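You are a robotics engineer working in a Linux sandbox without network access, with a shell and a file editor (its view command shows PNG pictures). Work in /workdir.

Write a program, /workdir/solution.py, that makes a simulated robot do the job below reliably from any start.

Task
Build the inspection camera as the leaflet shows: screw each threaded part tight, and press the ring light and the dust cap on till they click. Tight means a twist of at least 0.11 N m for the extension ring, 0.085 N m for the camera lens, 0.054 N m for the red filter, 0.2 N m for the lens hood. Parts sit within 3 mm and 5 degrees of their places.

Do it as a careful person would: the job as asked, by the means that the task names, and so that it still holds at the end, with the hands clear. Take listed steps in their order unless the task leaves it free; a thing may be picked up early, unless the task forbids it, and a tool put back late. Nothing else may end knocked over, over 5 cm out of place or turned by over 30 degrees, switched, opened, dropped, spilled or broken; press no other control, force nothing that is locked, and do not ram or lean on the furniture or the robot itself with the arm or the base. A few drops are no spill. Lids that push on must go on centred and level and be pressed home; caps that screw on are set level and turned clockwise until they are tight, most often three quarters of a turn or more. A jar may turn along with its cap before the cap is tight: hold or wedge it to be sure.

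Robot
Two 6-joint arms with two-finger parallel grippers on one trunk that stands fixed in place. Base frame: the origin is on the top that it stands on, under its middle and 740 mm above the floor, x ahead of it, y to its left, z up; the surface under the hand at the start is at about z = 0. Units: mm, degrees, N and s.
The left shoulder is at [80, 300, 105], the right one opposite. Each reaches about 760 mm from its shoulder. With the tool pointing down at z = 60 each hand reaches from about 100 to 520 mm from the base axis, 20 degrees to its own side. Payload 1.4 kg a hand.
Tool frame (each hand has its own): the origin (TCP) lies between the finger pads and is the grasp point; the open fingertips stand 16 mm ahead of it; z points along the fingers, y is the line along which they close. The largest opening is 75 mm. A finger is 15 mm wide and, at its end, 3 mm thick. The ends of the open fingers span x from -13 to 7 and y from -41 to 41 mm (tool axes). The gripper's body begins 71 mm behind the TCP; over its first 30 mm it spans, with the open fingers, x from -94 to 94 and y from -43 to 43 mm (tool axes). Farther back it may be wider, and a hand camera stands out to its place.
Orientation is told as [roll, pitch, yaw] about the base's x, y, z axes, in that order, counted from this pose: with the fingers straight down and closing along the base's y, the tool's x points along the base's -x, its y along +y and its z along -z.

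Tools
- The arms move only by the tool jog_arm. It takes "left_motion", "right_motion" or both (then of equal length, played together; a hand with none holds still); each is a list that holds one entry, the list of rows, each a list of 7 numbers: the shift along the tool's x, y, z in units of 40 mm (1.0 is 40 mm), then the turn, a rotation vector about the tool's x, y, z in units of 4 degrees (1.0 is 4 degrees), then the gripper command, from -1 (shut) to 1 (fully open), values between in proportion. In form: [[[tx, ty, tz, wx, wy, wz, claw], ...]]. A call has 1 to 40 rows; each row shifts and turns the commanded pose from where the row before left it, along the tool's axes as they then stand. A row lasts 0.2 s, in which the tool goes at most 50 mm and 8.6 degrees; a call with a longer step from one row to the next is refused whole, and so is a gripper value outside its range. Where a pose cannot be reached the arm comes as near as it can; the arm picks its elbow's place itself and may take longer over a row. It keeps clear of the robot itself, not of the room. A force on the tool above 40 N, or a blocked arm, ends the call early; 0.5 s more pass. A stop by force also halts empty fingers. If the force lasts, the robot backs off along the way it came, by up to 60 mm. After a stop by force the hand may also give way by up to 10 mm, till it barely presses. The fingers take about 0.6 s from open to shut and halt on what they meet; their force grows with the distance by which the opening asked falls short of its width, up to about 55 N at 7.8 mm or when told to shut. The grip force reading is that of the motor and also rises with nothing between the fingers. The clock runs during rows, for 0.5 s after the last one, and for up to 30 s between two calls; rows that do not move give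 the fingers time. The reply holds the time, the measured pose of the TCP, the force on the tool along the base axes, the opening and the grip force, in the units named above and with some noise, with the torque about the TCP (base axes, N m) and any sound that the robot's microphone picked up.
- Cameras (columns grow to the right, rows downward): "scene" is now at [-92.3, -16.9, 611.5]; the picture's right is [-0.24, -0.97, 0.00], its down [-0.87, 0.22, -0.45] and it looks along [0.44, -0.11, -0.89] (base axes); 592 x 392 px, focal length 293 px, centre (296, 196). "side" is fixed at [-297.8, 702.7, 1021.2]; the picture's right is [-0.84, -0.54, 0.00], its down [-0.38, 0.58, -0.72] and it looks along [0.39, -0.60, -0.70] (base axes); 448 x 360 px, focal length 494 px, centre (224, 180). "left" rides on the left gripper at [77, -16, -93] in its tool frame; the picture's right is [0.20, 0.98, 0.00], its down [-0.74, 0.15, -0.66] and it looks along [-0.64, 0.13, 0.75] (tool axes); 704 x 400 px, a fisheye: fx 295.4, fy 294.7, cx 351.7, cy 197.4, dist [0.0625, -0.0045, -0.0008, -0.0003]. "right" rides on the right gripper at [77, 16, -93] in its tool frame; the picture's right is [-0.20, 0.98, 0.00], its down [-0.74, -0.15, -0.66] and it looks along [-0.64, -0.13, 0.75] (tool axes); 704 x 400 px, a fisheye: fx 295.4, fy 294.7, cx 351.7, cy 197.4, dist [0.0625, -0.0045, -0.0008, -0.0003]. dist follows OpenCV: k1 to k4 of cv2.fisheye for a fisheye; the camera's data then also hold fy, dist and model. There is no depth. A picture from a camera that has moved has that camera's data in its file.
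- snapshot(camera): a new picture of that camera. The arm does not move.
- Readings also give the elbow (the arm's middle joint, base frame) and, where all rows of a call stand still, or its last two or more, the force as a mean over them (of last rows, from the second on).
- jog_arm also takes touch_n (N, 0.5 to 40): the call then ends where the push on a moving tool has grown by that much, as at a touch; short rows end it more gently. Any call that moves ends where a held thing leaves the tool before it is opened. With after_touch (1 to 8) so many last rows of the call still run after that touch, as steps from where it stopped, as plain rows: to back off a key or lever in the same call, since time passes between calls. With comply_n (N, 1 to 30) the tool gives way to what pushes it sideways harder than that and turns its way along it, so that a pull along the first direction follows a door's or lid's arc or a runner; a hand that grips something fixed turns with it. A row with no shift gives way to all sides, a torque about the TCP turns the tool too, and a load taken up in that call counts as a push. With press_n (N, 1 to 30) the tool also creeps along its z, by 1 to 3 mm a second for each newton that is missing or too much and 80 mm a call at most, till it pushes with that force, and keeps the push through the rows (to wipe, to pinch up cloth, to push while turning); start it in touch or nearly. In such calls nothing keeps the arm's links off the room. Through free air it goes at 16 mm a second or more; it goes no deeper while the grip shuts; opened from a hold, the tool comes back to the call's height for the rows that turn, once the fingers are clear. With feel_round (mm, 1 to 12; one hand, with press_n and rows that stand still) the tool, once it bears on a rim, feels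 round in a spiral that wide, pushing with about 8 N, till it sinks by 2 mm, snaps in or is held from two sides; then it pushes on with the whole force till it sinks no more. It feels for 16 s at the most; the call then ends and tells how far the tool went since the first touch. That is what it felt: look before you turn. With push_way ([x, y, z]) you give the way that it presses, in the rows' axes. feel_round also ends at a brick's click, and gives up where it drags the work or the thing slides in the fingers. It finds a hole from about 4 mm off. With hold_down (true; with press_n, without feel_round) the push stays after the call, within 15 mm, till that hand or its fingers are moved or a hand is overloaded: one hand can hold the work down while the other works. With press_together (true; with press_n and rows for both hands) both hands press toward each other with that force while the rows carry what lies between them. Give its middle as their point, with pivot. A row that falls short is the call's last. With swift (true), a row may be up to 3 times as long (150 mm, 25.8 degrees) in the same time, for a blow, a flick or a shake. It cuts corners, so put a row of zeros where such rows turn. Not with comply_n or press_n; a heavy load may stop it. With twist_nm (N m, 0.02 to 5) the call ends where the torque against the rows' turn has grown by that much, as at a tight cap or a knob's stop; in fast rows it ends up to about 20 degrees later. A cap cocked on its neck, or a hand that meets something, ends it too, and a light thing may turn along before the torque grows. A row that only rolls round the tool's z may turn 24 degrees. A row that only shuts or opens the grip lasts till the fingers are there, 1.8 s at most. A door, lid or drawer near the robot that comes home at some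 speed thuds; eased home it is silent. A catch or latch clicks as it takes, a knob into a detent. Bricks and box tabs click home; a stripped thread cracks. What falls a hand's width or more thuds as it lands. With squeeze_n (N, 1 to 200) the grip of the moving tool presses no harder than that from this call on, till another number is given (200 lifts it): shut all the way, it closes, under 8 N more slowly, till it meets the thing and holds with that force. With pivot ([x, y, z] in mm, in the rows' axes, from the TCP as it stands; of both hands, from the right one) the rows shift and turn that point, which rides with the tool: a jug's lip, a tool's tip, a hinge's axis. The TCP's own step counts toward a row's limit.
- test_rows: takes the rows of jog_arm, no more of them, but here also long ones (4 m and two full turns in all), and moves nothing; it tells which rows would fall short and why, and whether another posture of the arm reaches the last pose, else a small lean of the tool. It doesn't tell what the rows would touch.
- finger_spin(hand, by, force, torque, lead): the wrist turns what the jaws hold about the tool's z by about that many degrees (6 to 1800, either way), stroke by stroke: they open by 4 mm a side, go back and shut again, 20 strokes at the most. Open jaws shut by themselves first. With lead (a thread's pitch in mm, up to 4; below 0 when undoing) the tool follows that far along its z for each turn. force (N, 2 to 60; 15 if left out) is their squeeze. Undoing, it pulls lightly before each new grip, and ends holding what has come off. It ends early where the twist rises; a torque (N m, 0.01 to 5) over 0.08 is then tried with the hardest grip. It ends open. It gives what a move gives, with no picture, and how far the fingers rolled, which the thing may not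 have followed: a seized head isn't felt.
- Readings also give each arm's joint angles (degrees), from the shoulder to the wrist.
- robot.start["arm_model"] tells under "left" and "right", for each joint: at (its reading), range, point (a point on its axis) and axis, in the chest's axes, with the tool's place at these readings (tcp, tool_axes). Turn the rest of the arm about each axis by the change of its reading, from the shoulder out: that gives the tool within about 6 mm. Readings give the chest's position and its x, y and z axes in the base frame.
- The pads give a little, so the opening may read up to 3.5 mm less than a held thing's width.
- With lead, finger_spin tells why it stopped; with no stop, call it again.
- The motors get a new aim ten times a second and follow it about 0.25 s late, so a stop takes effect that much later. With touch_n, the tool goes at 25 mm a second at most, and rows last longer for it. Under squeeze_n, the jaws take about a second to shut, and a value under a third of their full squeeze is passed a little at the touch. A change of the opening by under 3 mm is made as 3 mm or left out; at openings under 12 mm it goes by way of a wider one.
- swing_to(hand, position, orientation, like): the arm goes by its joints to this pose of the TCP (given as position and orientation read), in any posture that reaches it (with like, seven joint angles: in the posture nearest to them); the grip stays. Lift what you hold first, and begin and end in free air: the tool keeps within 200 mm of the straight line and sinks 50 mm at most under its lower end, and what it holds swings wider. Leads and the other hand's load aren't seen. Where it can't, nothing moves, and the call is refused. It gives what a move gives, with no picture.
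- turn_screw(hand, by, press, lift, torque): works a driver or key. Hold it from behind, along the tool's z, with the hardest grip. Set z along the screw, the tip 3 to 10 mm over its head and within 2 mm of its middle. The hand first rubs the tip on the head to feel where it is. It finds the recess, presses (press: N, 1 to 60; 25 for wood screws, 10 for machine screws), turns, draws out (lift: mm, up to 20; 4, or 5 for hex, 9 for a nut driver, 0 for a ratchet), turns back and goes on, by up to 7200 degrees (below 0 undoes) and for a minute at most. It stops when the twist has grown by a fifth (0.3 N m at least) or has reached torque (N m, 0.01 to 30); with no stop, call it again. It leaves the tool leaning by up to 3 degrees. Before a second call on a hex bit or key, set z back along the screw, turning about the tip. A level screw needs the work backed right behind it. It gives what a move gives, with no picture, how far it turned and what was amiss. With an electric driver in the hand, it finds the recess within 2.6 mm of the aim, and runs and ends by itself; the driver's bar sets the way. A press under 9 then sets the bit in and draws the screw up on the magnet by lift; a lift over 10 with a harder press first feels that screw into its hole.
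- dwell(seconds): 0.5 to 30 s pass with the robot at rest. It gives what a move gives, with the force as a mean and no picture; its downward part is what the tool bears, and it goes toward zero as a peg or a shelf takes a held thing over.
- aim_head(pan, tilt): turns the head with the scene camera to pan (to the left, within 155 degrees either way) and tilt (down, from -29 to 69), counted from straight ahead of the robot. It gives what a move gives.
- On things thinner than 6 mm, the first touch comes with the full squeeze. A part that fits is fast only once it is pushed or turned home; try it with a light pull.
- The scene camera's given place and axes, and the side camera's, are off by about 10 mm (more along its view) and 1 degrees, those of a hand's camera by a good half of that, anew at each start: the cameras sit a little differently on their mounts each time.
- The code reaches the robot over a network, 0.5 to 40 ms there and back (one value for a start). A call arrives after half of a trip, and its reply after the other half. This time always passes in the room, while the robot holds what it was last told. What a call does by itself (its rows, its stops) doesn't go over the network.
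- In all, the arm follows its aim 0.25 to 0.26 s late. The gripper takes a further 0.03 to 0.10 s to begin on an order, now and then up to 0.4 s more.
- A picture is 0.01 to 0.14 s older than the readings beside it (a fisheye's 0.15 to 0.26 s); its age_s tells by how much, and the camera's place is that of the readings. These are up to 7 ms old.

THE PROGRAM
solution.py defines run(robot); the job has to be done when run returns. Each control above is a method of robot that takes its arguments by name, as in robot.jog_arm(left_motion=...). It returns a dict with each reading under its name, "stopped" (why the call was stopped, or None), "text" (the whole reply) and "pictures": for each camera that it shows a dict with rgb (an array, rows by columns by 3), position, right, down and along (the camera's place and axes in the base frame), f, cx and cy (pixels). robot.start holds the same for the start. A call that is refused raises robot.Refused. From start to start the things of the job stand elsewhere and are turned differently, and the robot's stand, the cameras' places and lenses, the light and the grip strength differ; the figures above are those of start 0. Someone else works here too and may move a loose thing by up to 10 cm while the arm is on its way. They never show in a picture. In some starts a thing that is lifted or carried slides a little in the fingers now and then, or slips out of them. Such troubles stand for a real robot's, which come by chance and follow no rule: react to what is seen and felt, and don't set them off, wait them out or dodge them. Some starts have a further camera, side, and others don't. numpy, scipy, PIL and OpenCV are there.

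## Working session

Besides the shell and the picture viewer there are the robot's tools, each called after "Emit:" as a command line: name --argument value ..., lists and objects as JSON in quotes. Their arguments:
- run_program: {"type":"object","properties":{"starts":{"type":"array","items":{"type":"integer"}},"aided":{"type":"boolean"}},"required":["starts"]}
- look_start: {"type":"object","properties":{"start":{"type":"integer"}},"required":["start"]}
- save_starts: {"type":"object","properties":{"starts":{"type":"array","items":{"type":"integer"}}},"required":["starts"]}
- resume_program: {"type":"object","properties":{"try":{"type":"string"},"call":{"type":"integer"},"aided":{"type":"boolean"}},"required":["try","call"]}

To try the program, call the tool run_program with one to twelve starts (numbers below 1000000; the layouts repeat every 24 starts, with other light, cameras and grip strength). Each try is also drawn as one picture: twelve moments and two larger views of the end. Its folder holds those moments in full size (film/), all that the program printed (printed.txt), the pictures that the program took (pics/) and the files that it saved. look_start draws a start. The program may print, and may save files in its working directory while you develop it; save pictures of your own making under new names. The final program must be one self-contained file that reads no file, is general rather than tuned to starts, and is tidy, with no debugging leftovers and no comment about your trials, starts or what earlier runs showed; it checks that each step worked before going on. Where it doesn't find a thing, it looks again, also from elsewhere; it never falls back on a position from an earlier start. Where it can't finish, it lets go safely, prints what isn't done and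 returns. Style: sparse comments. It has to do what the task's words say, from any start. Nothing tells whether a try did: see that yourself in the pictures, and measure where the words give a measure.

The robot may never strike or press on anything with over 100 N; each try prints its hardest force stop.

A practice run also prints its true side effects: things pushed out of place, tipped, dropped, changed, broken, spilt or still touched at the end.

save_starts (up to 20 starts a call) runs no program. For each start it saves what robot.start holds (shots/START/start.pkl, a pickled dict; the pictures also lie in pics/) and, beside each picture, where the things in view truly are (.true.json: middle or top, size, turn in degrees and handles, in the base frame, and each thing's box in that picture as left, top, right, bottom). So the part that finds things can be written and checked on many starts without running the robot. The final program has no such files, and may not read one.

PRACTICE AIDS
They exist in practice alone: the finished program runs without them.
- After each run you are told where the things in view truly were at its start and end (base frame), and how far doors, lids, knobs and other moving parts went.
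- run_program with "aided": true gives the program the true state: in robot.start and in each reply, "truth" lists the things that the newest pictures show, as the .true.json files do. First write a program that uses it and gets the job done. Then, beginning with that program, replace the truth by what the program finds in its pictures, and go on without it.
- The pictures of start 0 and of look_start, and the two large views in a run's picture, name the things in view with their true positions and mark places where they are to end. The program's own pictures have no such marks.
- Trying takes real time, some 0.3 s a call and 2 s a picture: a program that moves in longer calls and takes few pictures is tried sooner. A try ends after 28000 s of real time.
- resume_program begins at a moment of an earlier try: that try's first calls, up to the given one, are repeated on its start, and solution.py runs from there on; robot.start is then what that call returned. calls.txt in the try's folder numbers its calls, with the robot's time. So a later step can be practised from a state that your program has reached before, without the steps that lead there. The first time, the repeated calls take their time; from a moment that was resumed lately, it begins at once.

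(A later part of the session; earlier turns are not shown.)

```bash
cd /workdir && cat src/a_geometry.py src/c_parts.py src/e_arm.py
```

```text
"""Builds the inspection camera that the leaflet shows. Units: mm, degrees, N and N m."""
import re
from contextlib import suppress
from dataclasses import dataclass
from functools import cache, partial
from itertools import combinations, groupby, islice, product

import cv2
import numpy as np
from scipy.linalg import block_diag
from scipy.spatial.transform import Rotation

UP = np.array([0.0, 0.0, 1.0])
DOWN = np.diag([-1.0, 1.0, -1.0])
SIDE = {'left': 1.0, 'right': -1.0}
JOINT_LOW = np.array([-148.0, -88, 20, -88, 2, -118])
JOINT_HIGH = np.array([173.0, 118, 175, 88, 178, 118])
WRIST = np.array([-44.0, 0.0, -166.3])


# ---------------------------------------------------------------- geometry

def rx(angle):
    c, s = np.cos(np.radians(angle)), np.sin(np.radians(angle))
    return np.array([[1, 0, 0], [0, c, -s], [0, s, c]])


def ry(angle):
    c, s = np.cos(np.radians(angle)), np.sin(np.radians(angle))
    return np.array([[c, 0, s], [0, 1, 0], [-s, 0, c]])


def rz(angle):
    c, s = np.cos(np.radians(angle)), np.sin(np.radians(angle))
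    return np.array([[c, -s, 0], [s, c, 0], [0, 0, 1]])


def rotation(vector):
    return cv2.Rodrigues(np.radians(np.array(vector, float)))[0]


def pose(position=(0, 0, 0), axes=np.eye(3)):
    T = np.eye(4)
    T[:3, :3], T[:3, 3] = axes, position
    return T


def nudge(six):
    return pose(six[:3], rotation(six[3:6]))


def inverse(T):
    return pose(-T[:3, :3].T @ T[:3, 3], T[:3, :3].T)


def apply(T, points):
    return np.asarray(points) @ T[:3, :3].T + T[:3, 3]


def length(vectors):
    return np.linalg.norm(vectors, axis=-1)


def unit(vectors):
    return vectors / np.maximum(length(vectors), 1e-9)[..., None]


def heading(vector):
    return np.degrees(np.arctan2(vector[1], vector[0]))


def wrap(angle, period=360.0):
    return (angle + period / 2) % period - period / 2


def tilt(T):
    return np.degrees(np.arccos(min(1.0, abs(T[2, 2]))))


def levelled(T):
    return pose(T[:3, 3] * [1, 1, 0], rz(heading(T[:3, 0])))


def drum(place, radius, height, step=20):
    return np.array([place + rz(angle) @ [radius, 0, z] for angle in range(0, 360, step) for z in (0, height)])


# ---------------------------------------------------------------- kinematics

def linkage(hand, q):
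    """Tool pose, and a point on and the direction of each joint axis."""
    s = SIDE[hand]
    p, R = np.array([60, 300 * s, 105.0]), rz(-s * q[0])
    points, axes = [p], [-s * UP]
    for link, angle in (([20, 0, 0], q[1]), ([0, 0, 264], q[2] - 90), ([245, 0, 60], q[3] - 90)):
        p = p + R @ link
        points.append(p)
        axes.append(R[:, 1])
        R = R @ ry(angle)
    p = p + R @ [0, 0, -74]
    R = R @ rx(s * (q[4] - 90))
    points += [p, p]
    axes += [s * R[:, 0], s * R[:, 2]]
    R = R @ rz(s * q[5]) @ DOWN
    return pose(p - R @ WRIST, R), np.array(points), np.array(axes)


def forward(hand, q):
    return linkage(hand, q)[0]


def joints_for(hand, T):
    """Joint angles that put the tool at T; the elbow is left straight where T is too far."""
    s = SIDE[hand]
    w = apply(T, WRIST) - [60, 300 * s, 105]
    M = rz(-heading(w)) @ T[:3, :3] @ DOWN
    pitch, lean, roll = np.degrees([np.arctan2(M[0, 2], M[2, 2]), np.arcsin(-M[1, 2]),
                                    np.arctan2(M[1, 0], M[1, 1])])
    v = np.array([length(w[:2]) - 20, 0, w[2]]) + ry(pitch) @ [0, 0, 74]
    a, b, d = 264.0, np.hypot(245, 60), length(v)
    at_shoulder = np.arccos(np.clip((a * a + d * d - b * b) / (2 * a * d), -1, 1))
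    at_elbow = np.arccos(np.clip((a * a + b * b - d * d) / (2 * a * b), -1, 1))
    shoulder = np.degrees(np.arctan2(v[0], v[2]) - at_shoulder)
    elbow = 180 - np.degrees(at_elbow - np.arctan2(60, 245))
    return np.array([-s * heading(w), shoulder, elbow, pitch - shoulder - elbow + 180,
                     90 + s * lean, s * roll])


def joint_room(q):
    return min((q - JOINT_LOW).min(), (JOINT_HIGH - q).min())



# ---------------------------------------------------------------- the parts

@dataclass(eq=False)
class Part:
    name: str
    radius: float
    height: float
    grip: float         # height of the fingertips over its foot
    seat: float         # height of its foot in the finished camera
    edges: tuple        # (arc, radius, z, outward, channel) or ('flanks', radius, bottom, top, channel)
    tubes: tuple        # (inner, outer, bottom, top)
    twist: float = 0.0
    clicks: bool = False
    period: int = 0     # the turn after which it looks the same, if it is not round
    weight: float = 0.0

    def __post_init__(self):
        self.whole, self.lie = self, np.eye(4)
        self.width = 2 * (self.radius if self.period else self.tubes[-1][1])
        self.reach = self.radius * (1.42 if self.period else 1)
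        self.corners = np.vstack([drum(bottom * UP, outer, top - bottom, 45) for _, outer, bottom, top
                                  in ([(0, self.reach, 0, self.height)] if self.period else self.tubes)])

    def pieces(self, eye):
        found = []
        for kind, radius, z, more, channel in self.edges:
            if kind == 'box':
                found += box(eye, radius, z, more, channel)
            elif kind == 'flanks':
                found += flanks(eye, radius, z, more, channel)
            else:
                found.append(circle(eye, radius, z, kind, more, channel))
        return found


class Fallen(Part):
    """A part known by its silhouette, pitched about y: 90 is on its side and 180 on its head."""

    def __init__(self, whole, pitch):
        lie = pose(axes=ry(pitch)) @ pose(-(whole.grip + 5 if whole.period else whole.height / 2) * UP)
        bounds = np.array([whole.radius, whole.radius, whole.height])
        corners = apply(lie, whole.corners.clip(-bounds, bounds))
        rise = -corners[:, 2].min()
        super().__init__(whole.name, whole.radius, np.ptp(corners[:, 2]), max(5, rise - 3), 0, (), whole.tubes,
                         period=360 if pitch % 180 or pitch and whole.period else whole.period, weight=whole.weight)
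        self.whole, self.pitch, self.lie = whole, pitch, pose(rise * UP) @ lie
        self.tubes, self.width, self.corners = (), 2 * whole.radius, corners + rise * UP

    def pieces(self, eye):
        edges = self.body_edges if self.whole is BODY else self.round_edges
        return shifted(self.lie, edges(apply(inverse(self.lie), eye)))

    def body_edges(self, eye):
        edges = box(eye, *BODY.edges[0][1:]) if self.pitch else BODY.pieces(eye)
        for T, radius, span in STUBS.get(self.pitch, ()):
            crest, tangents = circle([-1.45 * radius, 0, 0], radius, 0, 'near', 1, 'metal')[:2]
            edges += shifted(T, [(crest, tangents, -UP, 'metal'), (crest + span * UP, tangents, UP, 'metal')])
        return edges

    def round_edges(self, eye):
        channel, rims, edges = self.whole.edges[0][-1], [], []
        for inner, outer, bottom, top in self.whole.tubes:
            rims += flanks(eye, outer, bottom, top, channel)
            for radius, outward in [(outer, 1), (inner, -1)][:1 + (inner > 0)]:
                for z, end in ((bottom, -UP), (top, UP)):
                    points, tangents, falls, _ = circle(eye, radius, z, 'all', outward, channel)
                    rims.append((points, tangents, falls + end, channel))
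        for points, tangents, falls, _ in rims:
            shown = ~np.any([behind_tube(2 * points - eye, eye, tube, -0.15) for tube in self.whole.tubes], axis=0)
            edges.append((*(values[shown] for values in np.broadcast_arrays(points, tangents, falls)), channel))
        if self.whole is LENS and unit(eye)[2] < -0.3:
            edges += [circle(eye, 8.3, 0, 'all', -1, 'pale'), circle(eye, 12.5, 3.5, 'near', 1, 'pale')]
        return edges


BODY = Part('camera body', 28, 48, 27, 0,
            (('box', 27.6, 40.7, 3, 'blue'), ('far', 18, 47.5, -1, 'blue'),
             ('near', 17.9, 47.3, 1, 'pale'), ('near', 13.2, 47.4, -1, 'pale')),
            ((13.5, 18, 41, 48),), period=90, weight=3.0)
# What sticks out sideways from the fallen body, as (foot, radius, length): its collar, or its two sockets.
STUBS = {90: [(pose(41.3 * UP), 18, 6.4)], 180: [(pose([-28.5, y, 16], ry(-90)), 5.5, 8.6) for y in (-12, 12)]}
EXTENSION = Part('extension ring', 15.5, 16, 6.5, 44,
                 (('far', 15.5, 15.6, 1, 'yellow'), ('near', 14.9, 3.3, 1, 'yellow'), ('flanks', 15.6, 5, 15, 'yellow')),
                 ((10.5, 12.8, 0, 4.5), (12.5, 15.5, 4.5, 16)), twist=0.11)
LENS = Part('camera lens', 16, 38, 20, 56.2,
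            (('far', 15.9, 37.3, 1, 'dark'), ('near', 15.9, 4.6, 1, 'dark'), ('flanks', 16.3, 6, 30, 'dark')),
            ((-1, 12.5, 0, 5), (-1, 16, 5, 38)), twist=0.085)
FILTER = Part('red filter', 16, 12, 5, 91,
              (('far', 16, 12, 1, 'red'), ('near', 16, 3.4, 1, 'red'), ('flanks', 16, 4, 11, 'red'),
               ('near', 16.2, 10.7, 1, 'red')),
              ((-1, 13, 0, 3), (-1, 16, 3, 12)), twist=0.054)
LIGHT = Part('ring light', 27, 58, 14, 42,
             (('far', 26.7, 58, 1, 'grey'), ('near', 26.9, 57.9, 1, 'grey'), ('near', 25.2, 57.7, -1, 'pale'),
              ('far', 25.1, 57, -1, 'pale'), ('far', 19.2, 51.9, 1, 'pale')),
             ((18, 27, 0, 52), (25.2, 27, 52, 57)), clicks=True)
DIFFUSER = Part('diffuser ring', 24.4, 12, 6.5, 94,
                (('far', 24.4, 11.8, 1, 'grey'), ('near', 24.3, 0.3, 1, 'pale'), ('flanks', 24.2, 1, 11, 'grey'),
                 ('near', 17.6, 11.9, -1, 'pale')),
                ((17.6, 24.4, 0, 12),))
HOOD = Part('lens hood', 29, 21, 7, 93.1,
            (('far', 29.3, 20.4, 1, 'dark'), ('near', 29, 0, 1, 'dark'), ('flanks', 29.5, 1, 20, 'dark'),
             ('near', 21.9, 20, -1, 'dark')),
            ((27.3, 29.2, 0, 14), (21.9, 29.2, 14, 20.4)), twist=0.2)
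CAP = Part('dust cap', 26, 20, 8.5, 110.2,
           (('far', 26, 6.5, 1, 'yellow'), ('near', 25.9, 5.2, 1, 'yellow')),
           ((-1, 21, 0, 5), (-1, 26, 5, 7), (-1, 11, 7, 20)), clicks=True)
PARTS = (BODY, EXTENSION, LENS, FILTER, LIGHT, DIFFUSER, HOOD, CAP)
ON_SIDE = {part: Fallen(part, 139 if part is CAP else 90) for part in PARTS}
ON_HEAD = {part: Fallen(part, 180) for part in PARTS if part not in (FILTER, DIFFUSER)}

FINGERTIP = 16.7
FINGER_EDGE = np.array([[7.24, 20.25, -41.22], [7.27, 7.58, -10.72], [7.32, 2.68, 16.94], [6.6, 0.13, 16.65],
                        [-3.57, 0.05, 16.6], [-16.29, 0.11, 2.87], [-24.38, 0.62, -6.12], [-40.29, 0.06, -18.31]])
FINGER_ROOT = np.array([[-94, 0, -65], [8, 0, -70], [8, 32, -70], [8, 28, -58]])
MOUNT = {'left': (77.55, -16.17, -93.14, -34.35, -27.95, 74.69),
         'right': (77.52, 16.06, -93.26, -29.49, -36.24, 96.81)}


def on_finger(points, opening, side):
    return (points + [0, opening / 2, 0]) * [1, side, 1]


def finger_outline(opening):
    pieces = []
    for side in (-1, 1):
        corners = on_finger(FINGER_EDGE, opening, side)
        for k, falls in enumerate([(0, side, 0)] * 2 + [(1, 0, 1)] + [(0, -side, 0)] * 4):
            pieces.append(line(corners[k], corners[k + 1], np.array(falls), 'dark'))
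    return Outline(pieces)


def mask_fingers(picture, mount, opening):
    for side in (-1, 1):
        corners = on_finger(np.vstack([FINGER_EDGE, FINGER_ROOT]), opening, side)
        border = np.vstack([np.linspace(a, b, 5) for a, b in zip(corners, np.roll(corners, -1, 0))])
        pixels = np.rint(picture.project(apply(inverse(mount), border))).astype(np.int32)
        cv2.fillPoly(picture.usable, [pixels], 0)
        cv2.polylines(picture.usable, [pixels], True, 0, 9)
    picture.usable[305:] = 0


def stack_outline(stack, T, blockers=(), ignoring=None):
    """Visible edges of {part: height} on one axis at T; blockers are other [(part, pose)] in view."""
    eye = inverse(T)[:3, 3]
    pieces = [(points + height * UP, *rest, part.name) for part, height in stack.items() if part is not ignoring
              for points, *rest in part.pieces(eye - height * UP)]
    outline = Outline(pieces)
    for part, at in [(part, T @ pose(height * UP)) for part, height in stack.items()] + list(blockers):
        points, own = apply(inverse(at) @ T, outline.points), outline.owners == part.name
        hidden = np.zeros(len(points), bool)
        for tube in part.tubes + ((-1, 38, 0, 41),) * (part is BODY and part not in stack):
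            for chosen, margin in ((own, -0.8), (~own, 1.3 if part in stack else 2)):
                hidden[chosen] |= behind_tube(points[chosen], inverse(at)[:3, 3], tube, margin)
        outline.keep(~hidden)
    return outline

# ---------------------------------------------------------------- one arm

FRICTION = np.array([0.37, 1.17, 1.05, 1.05, 1.0, 0.85])  # degrees that a joint trails its aim
SAG = np.array([0, 0.14, 0.25, 0, 0, 0])
STIFFNESS = np.array([80, 80, 80, 10, 10, 10.0])          # N m per radian
LAG = np.array([0.3, 0.3, 0.3, 0.75, 0.75, 0.75])         # rows
PLAY = np.array([0.19, 0.06, 0.02, 0.05, 0.1, 0.06])
DRIFT = np.array([1, 1, 1, 2, 2, 2]) * 0.003
WIDEST = 75.0


class Trouble(Exception):
    pass


class Lost(Trouble):
    def __init__(self, part):
        super().__init__(f'the {part.name} is not where it was')
        self.part = part


def read_pose(reply, hand):
    axes = Rotation.from_euler('xyz', reply[hand + '_orientation'], degrees=True).as_matrix()
    return pose(reply[hand + '_position'], axes @ DOWN)


def friction(way):
    return FRICTION * way - SAG


def between(a, b, step, turn=7.0):
    """Poses from a (left out) to b."""
    shift, spin = b[:3, 3] - a[:3, 3], gap(a, b)[3:]
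    count = int(max(length(shift) / step, length(spin) / turn)) + 1
    return [pose(a[:3, 3] + shift * k / count, a[:3, :3] @ rotation(spin * k / count)) for k in range(1, count + 1)]


class Arm:
    """Moves by true tool poses; the belief holds how these differ from the readings."""

    def __init__(self, robot, belief, hand):
        self.robot, self.belief, self.hand = robot, belief, hand
        self.foot = np.array([60, 300 * SIDE[hand], 0])
        self.keys = self.offsets, self.play, self.base, self.flange, self.mount = [(hand, k) for k in range(5)]
        belief.reset(self.offsets, [0.5, 0.6, 0.7, 2.5, 2.5, 2.5], mean=np.array([0, 0.7, 0, 0, 0, 0]))
        belief.reset(self.play, PLAY)
        belief.reset(self.base, [9, 6, 3, 0.4, 0.4, 0.1], pose(self.foot, ry(-0.65)))
        belief.reset(self.flange, [1.2, 1.2, 1.2, 0.4, 0.4, 0.4], nudge([-1.4, 0, -2, 0.2, -0.4, 0]))
        belief.reset(self.mount, [4, 4, 9, 0.6, 0.6, 0.6], nudge(MOUNT[hand]))
        start = read_pose(robot.start, hand)
        self.given_mount = inverse(start) @ Picture(robot.start['pictures'][hand]).given
        self.q, self.aim, self.width, self.holding = joints_for(hand, start), None, WIDEST, None
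        self.clicked = False
        self.read(robot.start)

    def read(self, reply):
        self.reply, self.opening = reply, reply[self.hand + '_opening']
        self.clicked |= bool(re.search('snap|click', str(reply.get('heard'))))
        self.note(read_pose(reply, self.hand))

    def note(self, reading):
        q = joints_for(self.hand, reading)
        moved = np.clip((np.abs(q - self.q) - 0.06) / (2 * PLAY), 0, 1)
        way = np.sign(q - self.q) if self.aim is None else np.clip((self.aim - q) / 0.25, -1, 1)
        self.belief.forget(self.play, moved, -PLAY * way, 0.6 * PLAY)
        self.belief.loosen(self.offsets, DRIFT * np.sqrt(length((q - self.q)[:5])))
        self.q = q

    def tool(self, q=None):
        belief = self.belief
        q = (self.q if q is None else q) + belief.numbers(self.offsets) + belief.numbers(self.play)
        return belief.pose(self.base) @ pose(-self.foot) @ forward(self.hand, q) @ belief.pose(self.flange)

    def load(self):
        return self.holding.weight if self.holding else 0.0

    def camera(self):
        return self.tool() @ self.belief.pose(self.mount)

    def joints(self, T):
        belief = self.belief
        T = pose(self.foot) @ inverse(belief.pose(self.base)) @ T @ inverse(belief.pose(self.flange))
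        return joints_for(self.hand, T) - belief.numbers(self.offsets) - belief.numbers(self.play)

    def pointing(self, position, roll, lean=0.0):
        """Tool pointing down, turned by roll from the line to the arm's foot, leaning about its closing line."""
        return pose(position, rz(heading(position - self.foot) + roll) @ DOWN @ ry(lean))

    def stance(self, T=None):
        T = self.tool() if T is None else T
        return wrap(heading(T[:3, 1]) - 90 - heading(T[:3, 3] - self.foot)), np.degrees(np.arcsin(T[2, 0]))

    def raised(self, T, rise=0.0):
        """T lifted by rise, and tipped outward if the joints need that."""
        place = T[:3, 3] + rise * UP
        axis = unit(np.cross(place - self.foot, UP))
        tipped = (pose(place, rotation(angle * axis) @ T[:3, :3]) for angle in range(0, 26, 2))
        return next((high for high in tipped if joint_room(self.joints(high)) > 3), pose(place, T[:3, :3]))

    def jacobian(self, q, point=(0, 0, 0)):
        T, points, axes = linkage(self.hand, q + self.belief.numbers(self.offsets))
        return np.radians(np.cross(axes, apply(T, point) - points).T)

    def snapshot(self):
        picture = Picture(self.robot.snapshot(camera=self.hand)['pictures'][self.hand])
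        self.note(picture.given @ inverse(self.given_mount))
        return picture

    def swing(self, q):
        T = forward(self.hand, q)
        angles = Rotation.from_matrix(T[:3, :3] @ DOWN).as_euler('xyz', degrees=True)
        reply = self.robot.swing_to(hand=self.hand, position=T[:3, 3].tolist(), orientation=angles.tolist(),
                                    like=np.insert(q, 2, 0).tolist())
        self.aim = q
        self.read(reply)

    def reset_aim(self):
        """The commanded pose drifts over many rows; this sets it to where the arm stands."""
        with suppress(self.robot.Refused):
            self.swing(self.q)

    def rows(self, poses):
        poses = [forward(self.hand, self.aim)] + poses
        return [(gap(a, b) / [40, 40, 40, 4, 4, 4]).tolist() + [2 * self.width / WIDEST - 1]
                for a, b in zip(poses, poses[1:])]

    def allows(self, way, end=()):
        """Asks whether the arm can go this way, and on through the poses of end, without meeting the robot."""
        way = way[::-(1 + len(way) // 30)][::-1]
        rows = self.rows([forward(self.hand, self.joints(T)) for T in [*way, *end]])
        short = self.robot.test_rows(**{self.hand + '_motion': [rows]}).get(self.hand + ' hand would fall short', '')
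        log('tested', len(way), len(end), short[:90])
        return all(end and int(row) <= len(way) for row in re.findall(r'\d+', short.partition('(')[0]))

    def send(self, aims, **options):
        """Runs the commanded pose through these joint angles."""
        aims, poses = np.clip(aims, JOINT_LOW + 0.3, JOINT_HIGH - 0.3), [forward(self.hand, self.aim)]
        for aim in aims:
            poses += between(poses[-1], forward(self.hand, aim), 48, 8.5)
        rows, self.aim = self.rows(poses[1:]), aims[-1]
        for first in range(0, len(rows), 40):
            self.read(self.robot.jog_arm(**{self.hand + '_motion': [rows[first:first + 40]]}, **options))
            halted = self.reply['stopped'] or any('out of reach' in key for key in self.reply)
            if halted:
                self.aim = self.q
                self.reset_aim()
            if self.holding and self.opening < self.holding.width - 5:
                part, self.holding = self.holding, None
                raise Lost(part)
            if halted:
                raise Trouble(f'the {self.hand} arm was halted')

    def pressing(self, q, force):
        """How far the aim must lie beyond q for a downward force."""
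        return -np.degrees(np.degrees(self.jacobian(q)[2]) * force / 1000 / STIFFNESS)

    def follow(self, poses, push=0.0, rest=3):
        """Leads each joint by its friction and lag, so that the tool itself keeps to the poses."""
        path = np.array([self.joints(T) for T in poses])
        steps = np.diff(np.vstack([self.q, path, path[-1]]), axis=0)
        aims = path + friction(np.clip(steps[:-1] / 0.05, -1, 1)) + LAG * steps[1:]
        aims += [self.pressing(q, push - self.load()) for q in path]
        self.send(list(aims) + [aims[-1]] * rest)

    def move(self, T, step=25.0, push=0.0):
        self.follow(between(self.tool(), T, step), push)

    def turn(self, T, centre, angle, step, push=0.0):
        """Turns the tool from T on, clockwise about the plumb line through centre."""
        angles = np.linspace(0, angle, int(abs(angle) / step) + 2)[1:]
        self.follow([pose(centre, rz(-a)) @ pose(-centre) @ T for a in angles], push)

    def twist(self):
        return self.reply[self.hand + '_ft_torque'][2]

    def settle(self, T, point=(0, 0, FINGERTIP), across=0.7, along=1.2, tries=8):
        """Brings a point of the tool to where it lies at T: the height first, then the wrist trims sideways."""
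        stuck = np.zeros(6)
        for _ in range(tries):
            miss = apply(T, point) - apply(self.tool(), point)
            q, change = self.q, self.joints(T) - self.q
            if abs(miss[2]) < along and np.abs(change[:3]).max() < 0.7 and abs(change[5]) < 2:
                if length(miss[:2]) < across:
                    return
                change = np.r_[0, 0, 0, np.linalg.solve(self.jacobian(q, point)[:2, 3:5], miss[:2]), 0]
            way = np.sign(change) * (np.abs(change) > 0.08)
            kick = 0.5 * (np.abs(change) < 0.6) + 0.3 * stuck
            self.send([q + change + friction(way * lead) for lead in [1 + kick] + [1 + 0.2 * stuck] * 3 + [0.5]])
            stuck = (stuck + 1) * ((self.q - q) * way < 0.3 * change * way)
        log('unsettled', miss)

    def relax(self):
        self.follow([self.tool()], rest=1)

    def grip(self, width, squeeze=200.0):
        self.width = float(min(width, WIDEST))
        self.send([self.aim] * 2, squeeze_n=float(squeeze))
```

```bash
cd /workdir && cat src/f_bench.py src/d_belief.py src/d_spotting.py
```

```text
# ---------------------------------------------------------------- seeing

SCENE = 'scene'
ON_TABLE = np.array([1, 1, 0, 0, 0, 1.0])
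SIDEWAYS = np.array([1, 1, 0, 0, 0, 0.0])
JOSTLE = np.array([2, 2, 0, 0, 0, 5.0])


class Bench:
    """What is known of the arms and the parts, kept up to date from pictures."""

    def __init__(self, robot):
        self.robot, self.belief = robot, Belief()
        self.arms = [Arm(robot, self.belief, hand) for hand in SIDE]
        self.stack, self.placed, self.misses, self.leaflet = {BODY: 0.0}, [], [], None
        self.surveyed = []  # arms whose errors have been measured
        self.upset = set()  # parts that may not stand upright
        self.belief.reset(SCENE, [8, 8, 12, 1, 1, 1])

    def base_of(self, part):
        return BODY if part in self.stack else part

    def pose_of(self, part):
        return self.belief.pose(self.base_of(part)) @ pose(self.stack.get(part, 0) * UP)

    def place_of(self, part):
        return self.pose_of(part)[:3, 3]

    def posts(self, part):
        """Upright cylinders (x, y, radius, top) that enclose a part and what is built on it."""
        T = self.pose_of(part)
        if part.whole is not part or part in self.upset:
            return [(*T[:2, 3], part.reach + 8, 66 if part.whole is BODY else part.height + 5)]
        if part is BODY:
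            return [(*T[:2, 3], part.reach, 41), (*T[:2, 3], 19, part.height)] + [
                post for upper in self.stack if upper is not BODY for post in self.posts(upper)]
        return [(*T[:2, 3], outer, T[2, 3] + top) for _, outer, _, top in part.tubes]

    def top(self, part=BODY):
        if part is BODY:
            return max(height + upper.height for upper, height in self.stack.items())
        return self.posts(part)[-1][3]

    def parking(self, arm):
        return arm.pointing([230, 430 * SIDE[arm.hand], 140], 0)

    def note_loss(self, part):
        if part in self.placed:
            self.placed.remove(part)
            self.misses.append((part.whole, self.belief.pose(part)[:3, 3]))
        if part is not BODY:
            self.stack.pop(part, None)
        if part.whole is not part or sum(other is part for other, _ in self.misses) > 1:
            self.suspect(part)

    def suspect(self, part):
        if part is not BODY or len(self.stack) == 1:
            self.upset.add(part.whole)

    def note_shape(self, part, shape, T, spread):
        self.placed[self.placed.index(part)] = shape
        self.belief.reset(shape, spread, T)

    def note_pick(self, arm, part):
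        def in_hand():
            T = inverse(arm.tool()) @ self.belief.pose(part)
            return pose(T[:3, 3] * [1, 0, 1], ry(np.degrees(np.arctan2(-T[0, 2], -T[2, 2]))) @ DOWN)

        kept = np.array([1, 0, 1, 0, 1, 0])
        self.belief.derive(part, in_hand, arm.keys + [part], kept, 0.25 + 0.25 * kept)
        arm.holding = part
        self.suspect(part)

    def note_put(self, arm, part):
        def on_table():
            return levelled(arm.tool() @ self.belief.pose(part))

        self.belief.derive(part, on_table, arm.keys + [part], ON_TABLE, [1.5, 1.5, 0.1, 0.05, 0.05, 2 * bool(part.period)])

    def find_fingers(self, arm):
        """Learns where the hand's camera sits from the outline of the fingers."""
        def expected():
            return inverse(self.belief.pose(arm.mount))

        def model(T):
            return finger_outline(arm.opening)

        for width in (34, WIDEST):
            arm.grip(width)
            picture, doubt = arm.snapshot(), np.diag(np.square([5, 5, 5, 0.6, 0.6, 0.6]))
            fit = max((Fit(picture, model, search(picture, model, pose(nearer * UP) @ expected(), doubt), doubt)
                       for nearer in (-18, -9, 0, 9, 18)), key=lambda fit: fit.support)
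            self.belief.observe(expected, [arm.mount], fit.pose, fit.information, 100)
            log('fingers', fit.support, self.belief.numbers(arm.mount))

    def seen_from(self, arm, part):
        """The pose of part in the arm's camera as a function of the belief, and what it depends on."""
        if part is arm.holding:
            return lambda: inverse(self.belief.pose(arm.mount)) @ self.belief.pose(part), [arm.mount, part]
        return lambda: inverse(arm.camera()) @ self.belief.pose(part), arm.keys + [part]

    def sight(self, arm, picture, part, reach=0.0, ignoring=None):
        """Seeks part within reach of where it is believed to be: True if it is there, None if that is unclear."""
        expected, keys = self.seen_from(arm, part)
        guess = expected()
        others = [(other, self.seen_from(arm, other)[0]()) for other in self.placed if other is not part]
        others += [(upper, T @ pose(height * UP)) for other, T in others if other is BODY 
                   for upper, height in self.stack.items() if height]
        others = [(other, T) for other, T in others if length(T[:3, 3]) < length(guess[:3, 3]) + 30
                  and unit(T[:3, 3]) @ unit(guess[:3, 3]) > 0.75]

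        def model(T):
            return stack_outline(self.stack if part is BODY else {part: 0}, T, others, ignoring)

        known = self.belief.doubt(expected, keys)
        doubt = known + np.diag(np.square((1 + reach / 3) * SIDEWAYS))
        leeway = doubt + np.diag(np.square([0.5, 0.5, 0.5, 0.3, 0.3, 3]))
        fit = Fit(picture, model, guess, leeway, (4, 3, 2, 2))
        if fit.support < 0.88 and fit.count > 15:
            start = search(picture, model, guess, doubt, range(-42, 43, 6) if part.period else [0])
            fit = max(fit, Fit(picture, model, start, leeway, (4, 4, 3, 2, 2)), key=lambda fit: fit.support)
        shift = gap(guess, fit.pose)
        tracked = length(shift[:2]) < 4 and known[:2, :2].max() < 16
        needed = 0.45 if part.whole is not part else 0.52 if tracked else 0.66 if part is BODY else 0.76
        seen = fit.count > 30 and fit.support > needed
        taken = False
        if seen:
            information = fit.information / (1 + 8 * max(0.0, 0.85 - fit.support)) ** 2
            self.belief.loosen(part, shift * [0, 0, 0, 0, 0, bool(part.period)])
            taken = self.belief.observe(expected, keys, fit.unbiased, information, 20)
            if not taken:
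                self.belief.loosen(part, length(shift[:2]) * SIDEWAYS)
                taken = self.belief.observe(expected, keys, fit.unbiased, information / 10, 30)
        log_fit(picture, part, model, fit, taken, self.belief)
        if taken or seen and tracked:
            return True
        return False if fit.count > 90 and fit.support < 0.33 else None

    def watch_load(self, arm, picture):
        """Follows the held part, which may have slid in the fingers."""
        part = arm.holding
        expected, keys = self.seen_from(arm, part)
        doubt = np.diag(np.square([1.5, 0.3, 2, 0.3, 2, 1]))

        def model(T):
            return stack_outline(self.stack if part is BODY else {part: 0}, T)

        fit = Fit(picture, model, expected(), doubt / 2, (4, 3, 2))
        if fit.support < 0.65:
            starts = [search(picture, model, expected() @ pose(-slide * UP), doubt)
                      for slide in np.arange(0, part.height - part.grip, 4)]
            slid = max((Fit(picture, model, start, doubt) for start in starts), key=lambda fit: fit.support)
            fit = slid if slid.support > max(0.7, fit.support + 0.22) else fit
        taken = False  # DEV
        if fit.support > 0.6:
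            shift = gap(expected(), fit.pose) * [1, 0, 1, 0, 1, 0]
            self.belief.loosen(part, shift * (length(shift * [1, 0, 1, 0, 0.5, 0]) > 1.5))
            taken = self.belief.observe(expected, keys, fit.pose, fit.information / 2, 60)
        log_fit(picture, part, model, fit, taken, self.belief)

    def view(self, arm):
        picture = arm.snapshot()
        mask_fingers(picture, self.belief.pose(arm.mount), arm.opening)
        return picture

    def look(self, arm, target, reach=6.0, ignoring=None):
        """Checks every part in the hand's view, and above all the target."""
        picture = self.view(arm)
        if arm.holding and tilt(self.belief.pose(arm.holding)) < 35:
            self.watch_load(arm, picture)
        for part in [part for part in self.placed if part not in (target, arm.holding, *self.upset)]:
            centre = self.seen_from(arm, part)[0]()[:3, 3]
            if length(centre) < 290 and picture.shows(picture.project(centre)):
                if self.sight(arm, picture, part) is False and not self.sight(arm, picture, part, 25):
                    log('GONE', tru(part))
                    self.note_loss(part)
        doubtful = [ignoring] + [part for part in list(self.stack)[1:][-1:] if target is BODY and part is not ignoring]
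        if target is not arm.holding and not any(self.sight(arm, picture, target, r, part)
                                                 for r in (reach, 25) for part in doubtful):
            raise Lost(target)
        return picture

    def measure(self, arm, part):
        """How far part is from its seat on the camera, as a nudge; None if it is not on the camera."""
        picture = self.look(arm, BODY, ignoring=part)
        base, doubt = self.seen_from(arm, BODY)[0](), np.diag(np.square([3, 3, 2, 3, 3, 1]))
        below = {other: height for other, height in self.stack.items() if other is not part}
        seat, rim = base @ pose(part.seat * UP), max(height + other.height for other, height in below.items())

        def model(T):
            return stack_outline({part: 0}, T, [(other, base @ pose(height * UP)) for other, height in below.items()])

        fits = [Fit(picture, model, seat, doubt / 4, (3, 2, 2))]
        for rise in np.arange(0, rim - part.seat + 4, 4) if fits[0].support < 0.85 else ():
            fits.append(Fit(picture, model, search(picture, model, seat @ pose(rise * UP), doubt), doubt))
        fit = max(fits, key=lambda fit: fit.support + 0.08 * (fit is fits[0]))
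        log_fit(picture, part, model, fit, True, self.belief)
        log('measured', part.name, fit.support, gap(seat, fit.pose))
        return gap(seat, fit.pose) if fit.support > 0.65 and colour_share(picture, part, fit.pose) > 0.4 else None

    def judge(self, part, views):
        """Finds which way up a part lies, from some (picture, camera pose)."""
        def match(shape, yaw):
            model, fits = partial(stack_outline, {shape: 0}), []
            T = pose(self.place_of(part), rz(yaw))
            for (picture, camera), reach in zip(views, (10, 3, 3)):
                start = search(picture, model, inverse(camera) @ T, np.diag(np.square(reach * SIDEWAYS)))
                fits.append(Fit(picture, model, start, np.diag(np.square([2, 2, 1, 0.5, 0.5, 8])), (4, 3, 2, 2)))
                T = levelled(camera @ fits[-1].pose)
            support = np.mean([fit.support for fit in fits])
            score = (support - 0.3) * np.sqrt(np.mean([fit.count for fit in fits])) * (1 if shape.pitch else 1.12)
            return score, support, shape, T

        shapes = [Fallen(part, 0), ON_SIDE[part]] + [ON_HEAD.get(part)] * (part in ON_HEAD)
        matches = [match(shape, yaw) for shape in shapes for yaw in range(0, shape.period or 1, 18)]
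        _, support, shape, T = max(matches, key=lambda match: match[0])
        log('judged', part.name, shape.pitch, heading(T[:3, 0]), support, *[' '.join('%d:%.1f' % (heading(m[3][:3, 0]), m[0]) for m in sorted(matches, key=lambda m: -m[0]) if m[2] is s and m[0] > 3)[:40] + ' |' for s in shapes], tru(part))
        if support < 0.45:
            raise Lost(part)
        self.note_shape(part, shape if shape.pitch else part, T, [3, 3, 0.1, 0.05, 0.05, 3 * bool(shape.period)])
        self.upset.remove(part)

    def scan(self, picture, camera, keys, wanted, leniency=1.0):
        """Searches the whole picture for the wanted parts; camera gives its pose from the belief."""
        colours, eye = colour_maps(picture), camera()
        x, y = np.moveaxis(apply(inverse(self.leaflet), TABLE)[..., :2], -1, 0)
        allowed = np.float32(((x < 0) | (np.abs(y) > 250)) & (TABLE[..., 0] > -70) & (np.abs(TABLE[..., 1] + 30) < 500))
        sheet = [(x, y, 0) for x in (-4, 160) for y in np.linspace(-225, 225, 9)]
        paint_out(colours, picture, eye, apply(self.leaflet, sheet), 0.55)
        paint_out(colours, picture, eye, drum(0 * UP, 50, 55))
        for arm in self.arms:
            paint_out(colours, picture, eye, arm.foot + [(x, y, 0) for x in (-38, 38) for y in (-102, 102)])
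            if SCENE in keys:
                paint_out(colours, picture, eye, apply(arm.tool(), hand_points(WIDEST) * 1.2 + 15 * UP))
        for part in sorted(RINGS, key=lambda part: (part in wanted, part in self.upset)):
            if part in wanted:
                misses = sum(length(TABLE - place) < 35 for other, place in self.misses if other is part)
                weights = leniency * allowed * 0.65 ** misses
                place = spot(colours, picture, eye, RINGS[part], weights)
                if place is None and part in self.upset:
                    place = spot(colours, picture, eye, (0.25, part.radius, 2.1 * part.radius, (0, part.radius, 'any')), weights)
                if place is None:
                    continue
                self.belief.reset(part, [100, 100, 0.1, 0.05, 0.05, 25 * (part is BODY)], pose(place))
                ray, information = unit(place - eye[:3, 3]), np.zeros((6, 6))
                information[:3, :3] = (np.eye(3) - np.outer(ray, ray)) / 2.5 ** 2
                self.belief.observe(lambda: inverse(camera()) @ self.belief.pose(part), keys + [part],
                                    inverse(eye) @ pose(place), information)
                self.placed.append(part)
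            if part in self.placed and all(part is not arm.holding for arm in self.arms):
                for x, y, radius, top in self.posts(part):
                    paint_out(colours, picture, eye, drum([x, y, 0], radius + 3, top))

# ---------------------------------------------------------------- estimation

def gap(a, b):
    """The nudge that takes pose a to pose b."""
    T = inverse(a) @ b
    return np.r_[T[:3, 3], np.degrees(cv2.Rodrigues(T[:3, :3])[0].ravel())]


class Belief:
    """Kalman filter over unknowns of six numbers each: a small change of a reference pose."""

    def __init__(self):
        self.slots, self.references = {}, {}
        self.mean, self.covariance = np.zeros(0), np.zeros((0, 0))

    def reset(self, key, spread, reference=np.eye(4), mean=0.0):
        if key not in self.slots:
            self.slots[key] = np.arange(6) + len(self.mean)
            self.mean, self.covariance = np.pad(self.mean, (0, 6)), np.pad(self.covariance, (0, 6))
        self.references[key] = reference
        self.forget(key, np.ones(6), mean, spread)

    def forget(self, key, share, mean, spread):
        slot = self.slots[key]
        self.mean[slot] += share * (mean - self.mean[slot])
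        self.covariance[slot] *= (1 - share)[:, None]
        self.covariance[:, slot] *= 1 - share
        self.loosen(key, np.sqrt(1 - (1 - share) ** 2) * spread)

    def loosen(self, key, spread):
        self.covariance[self.slots[key], self.slots[key]] += np.square(spread)

    def numbers(self, key):
        return self.mean[self.slots[key]]

    def pose(self, key):
        return self.references[key] @ nudge(self.numbers(key))

    def slopes(self, function, keys):
        value, slopes = function(), np.zeros((6, len(self.mean)))
        for index in np.concatenate([self.slots[key] for key in keys]):
            self.mean[index] += 0.01
            slopes[:, index] = gap(value, function()) / 0.01
            self.mean[index] -= 0.01
        return value, slopes

    def doubt(self, function, keys):
        slopes = self.slopes(function, keys)[1]
        return slopes @ self.covariance @ slopes.T

    def derive(self, key, function, keys, kept, spread):
        """Makes key the pose that function gives; kept says which of its errors carry over."""
        value, slopes = self.slopes(function, keys)
        change = np.eye(len(self.mean))
        change[self.slots[key]] = slopes * np.array(kept)[:, None]
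        self.covariance = change @ self.covariance @ change.T
        self.references[key], self.mean[self.slots[key]] = value, 0.0
        self.loosen(key, spread)

    def observe(self, function, keys, seen, information, gate=30.0):
        """Takes in a sighting of the pose that function gives, unless it is too surprising."""
        before = self.mean.copy()
        for _ in range(3):
            value, slopes = self.slopes(function, keys)
            miss = slopes @ (self.mean - before) - gap(seen, value)
            trust = np.linalg.solve(np.eye(6) + information @ slopes @ self.covariance @ slopes.T, information)
            gain = self.covariance @ slopes.T @ trust
            step = before + gain @ miss - self.mean
            self.mean = self.mean + step
            if np.abs(step).max() < 0.3:
                break
        self.surprise = miss @ trust @ miss  # DEV
        if miss @ trust @ miss > gate:
            self.mean = before
            return False
        self.covariance = self.covariance - gain @ slopes @ self.covariance
        self.covariance = (self.covariance + self.covariance.T) / 2
        return True


# ---------------------------------------------------------------- spotting things on the mat

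TABLE = np.stack(np.meshgrid(np.arange(-110, 570, 2.0), np.arange(-570, 500, 2.0), 0.0, indexing='ij'), -1)[:, :, 0]
# Each part from above: the least score, a height, the radius of bare mat round it, and rings (inner, outer, colour).
RINGS = {BODY: (0.1, 28, 62, (10, 32, 'blue')),
         EXTENSION: (0.25, 10, 25, (11, 15, 'yellow')),
         CAP: (0.4, 7, 34, (0, 14, 'yellow'), (18, 23, 'yellow')),
         FILTER: (0.18, 9, 25, (12, 15, 'red')),
         DIFFUSER: (0.5, 10, 34, (18, 23, 'white'), (0, 10, 'mat')),
         HOOD: (0.42, 15, 40, (23, 28, 'dark'), (0, 10, 'mat')),
         LIGHT: (0.35, 57, 34, (0, 14, 'dim'), (20, 26, 'grey')),
         LENS: (0.4, 20, 35, (7, 14, 'dark'))}


def colour_maps(picture):
    rgb = cv2.GaussianBlur(picture.rgb, (0, 0), 0.5) + 4
    red, blue = rgb[..., 0] / rgb[..., 1], rgb[..., 2] / rgb[..., 1]
    teal = (np.abs(red - 0.72) < 0.14) & (np.abs(blue - 0.97) < 0.14)
    rgb = rgb / (np.median(rgb[teal], 0) if teal.any() else 255)
    red, light, blue = rgb[..., 0] / rgb[..., 1], rgb[..., 1], rgb[..., 2] / rgb[..., 1]

    def ramp(values, start, end):
        return np.clip((values - start) / (end - start), 0, 1).astype(np.float32)

    plain = ramp(np.abs(blue - 1), 0.3, 0.17)
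    mat = ramp(np.abs(red - 1), 0.22, 0.12) * plain * ramp(light, 0.25, 0.4)
    grey = ramp(red, 1.08, 1.2) * ramp(red, 1.8, 1.6) * plain
    return {'mat': mat, 'any': 1 - mat,
            'dark': ramp(light, 0.85, 0.6) * (1 - mat) * ramp(red, 2.0, 1.7) * ramp(blue, 2.0, 1.5),
            'dim': ramp(light, 0.8, 0.55), 'grey': grey * ramp(light, 0.4, 0.65), 'white': grey * ramp(light, 1.0, 1.3),
            'yellow': ramp(blue, 0.8, 0.6) * ramp(red, 1.2, 1.4), 'blue': ramp(blue, 1.2, 1.45),
            'red': ramp(red, 1.6, 2.2) * ramp(blue, 0.65, 0.85)}


def from_above(colour, picture, camera, height):
    pixels = picture.project(apply(inverse(camera), TABLE + height * UP)).astype(np.float32)
    return cv2.remap(colour * picture.usable, pixels, None, cv2.INTER_LINEAR)


def share(plan, kernel):
    return np.maximum(cv2.filter2D(plan, -1, (kernel / kernel.sum()).astype(np.float32)), 0)


def spot(colours, picture, camera, pattern, weights):
    """The place on the table that looks most like the pattern, or None."""
    least, height, bare, *rings = pattern
    radius = 2 * np.hypot(*np.mgrid[-33:34, -33:34])
    score = share(from_above(colours['mat'], picture, camera, height), np.abs(radius - bare) <= 3) ** 3
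    for inner, outer, colour in rings:
        score = score * share(from_above(colours[colour], picture, camera, height), (radius >= inner) & (radius <= outer))
    score = score * weights * (score == cv2.dilate(score, np.ones((15, 15))))
    log('spot', rings[0], score.max() / weights.max())
    return TABLE[np.unravel_index(score.argmax(), score.shape)] if score.max() > least else None


def colour_share(picture, part, T):
    """How much of a part at T, in the camera's frame, shows the part's colour."""
    _, height, _, (inner, outer, colour), *_ = RINGS[part]
    pixels = picture.project(apply(T, drum(height * UP, (inner + outer) / 2, 0, 5)))
    return cv2.remap(colour_maps(picture)[colour], np.float32([pixels]), None, cv2.INTER_LINEAR).mean()


def paint_out(colours, picture, camera, points, kept=0.0):
    """Makes the picture show bare mat where these points are."""
    points = apply(inverse(camera), points)
    if points[:, 2].min() > 5:
        hull = cv2.convexHull(np.rint(picture.project(points)).astype(np.int32))
        covered = cv2.fillConvexPoly(np.zeros_like(picture.usable), hull, 1) > 0
        for name, colour in colours.items():
            colour[covered] = {'mat': 1, 'any': 0}.get(name, kept * colour[covered])


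def spot_leaflet(picture, camera):
    """The middle of the leaflet's lower edge, with x pointing away from the robot."""
    colours = colour_maps(picture)
    mat, paper = (from_above(colours[name], picture, camera, 0) for name in ('mat', 'grey'))
    offsets, matches = 2.0 * np.moveaxis(np.mgrid[-50:51, -120:121], 0, -1), []
    for yaw in range(-15, 16, 3):
        x, y = np.moveaxis(offsets @ rz(yaw)[:2, :2], -1, 0)
        score = (share(mat, (np.abs(x + 10) < 10) & (np.abs(y) < 210)) * (TABLE[..., 0] > 340)
                 * share(paper, (np.abs(x - 10) < 10) & (np.abs(y) < 215)))
        matches.append((score.max(), pose(TABLE[np.unravel_index(score.argmax(), score.shape)], rz(yaw))))
    return max(matches, key=lambda match: match[0])[1]
```

```bash
cd /workdir && ls runs | tail -30; d=$(ls -d runs/*033* | head -20); echo $d; cat sm.sh dv.sh; cat fm.py | head -40
```

```text
030_start4
031_start4
031_start5
031_start6
031_start7
031_start8
032_start32
032_start76
032_start77
032_start78
032_start79
032_start80
032_start81
032_start82
032_start83
032_start84
032_start85
032_start86
033_start106
033_start82
033_start87
033_start88
033_start89
033_start90
033_start91
033_start92
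033_start93
033_start94
033_start95
033_start96
runs/033_start106 runs/033_start82 runs/033_start87 runs/033_start88 runs/033_start89 runs/033_start90 runs/033_start91 runs/033_start92 runs/033_start93 runs/033_start94 runs/033_start95 runs/033_start96
#!/bin/bash
# sm.sh RUN : short summary
for d in /workdir/runs/$(printf %03d $1)_start${2:-*}; do echo "== ${d##*/} tight: $(grep 'tight after' $d/dev.txt | awk '{printf "%d ",$4}') meas: $(grep "[0-9] measured" $d/dev.txt | sed 's/.* \([01]\.[0-9]*\) \[.*/\1/' | tr '\n' ' ') unsettled $(grep -c unsettled $d/dev.txt) short $(grep -cE "tested [0-9]+ [0-9]+ [a-z]" $d/dev.txt) carried $(grep carried $d/dev.txt | awk '{printf "%s ",substr($3 $4,1,3) substr($4,1,2)}')"; grep -E 'TROUBLE|again|GONE|CRASH|REFUSED|bad grip|resync|  !|Error' $d/dev.txt | grep -vE "snap|click" | sed 's/; the commanded pose.*//' | cut -c1-${W:-140}; done
#!/bin/bash
# dv.sh RUN START [grep -v pattern]
for d in /workdir/runs/$(printf %03d $1)_start${2:-*}; do echo "== ${d##*/}"; grep -vE "spot|fingers|${3:-  turned}" $d/dev.txt | sed 's/; the commanded pose.*//' | cut -c1-${W:-130}; done
# python3 fm.py "RUN.START:calls RUN.START:calls" [cols] [scale] [crop] [nodots]
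from mont import *
cols=int(sys.argv[2]) if len(sys.argv)>2 else 3;z=float(sys.argv[3]) if len(sys.argv)>3 else 1.5
crop=eval('np.s_['+(sys.argv[4] if len(sys.argv)>4 and sys.argv[4] else '60:330,215:485')+']')
ims=[];lb=[]
for item in sys.argv[1].split():
  run,sel=item.split(':');d=load(run)
  for c in np.ravel(eval(sel)):
    e=d['log'][c-1] if c<=len(d['log']) else {'call':''}
    if e['call']!='snapshot': continue
    p=list(e['r']['pictures'].values())[0];im=cv2.imdecode(p['png'],1)[crop]
    im=cv2.resize((255*(im/255.)**.75).astype(np.uint8),None,fx=z,fy=z,interpolation=cv2.INTER_CUBIC);s=str(c)
    for f in e.get('fits',[]) if len(sys.argv)<6 else []:
        for u in f['uv'][::2]: cv2.circle(im,tuple(np.rint((u-[crop[1].start or 0,crop[0].start or 0]+.5)*z-.5).astype(int).tolist()),1,(255,0,255) if f['taken'] else (255,60,0),-1)
    fs=e.get('fits',[]);fs=fs[:1]+fs[1:][-1:]
    s+=''.join(' %s %.2f/%d/%.0f%s'%(f['name'].split()[-1][:4],f['support'],f['count'],f['surprise'],'' if f['taken'] else 'X') for f in fs)
    ims.append(np.ascontiguousarray(im[::-1,::-1] if 'scene' not in e['r']['pictures'] else im));lb.append(s)
montage(ims,cols,labels=lb);print(len(ims))
```

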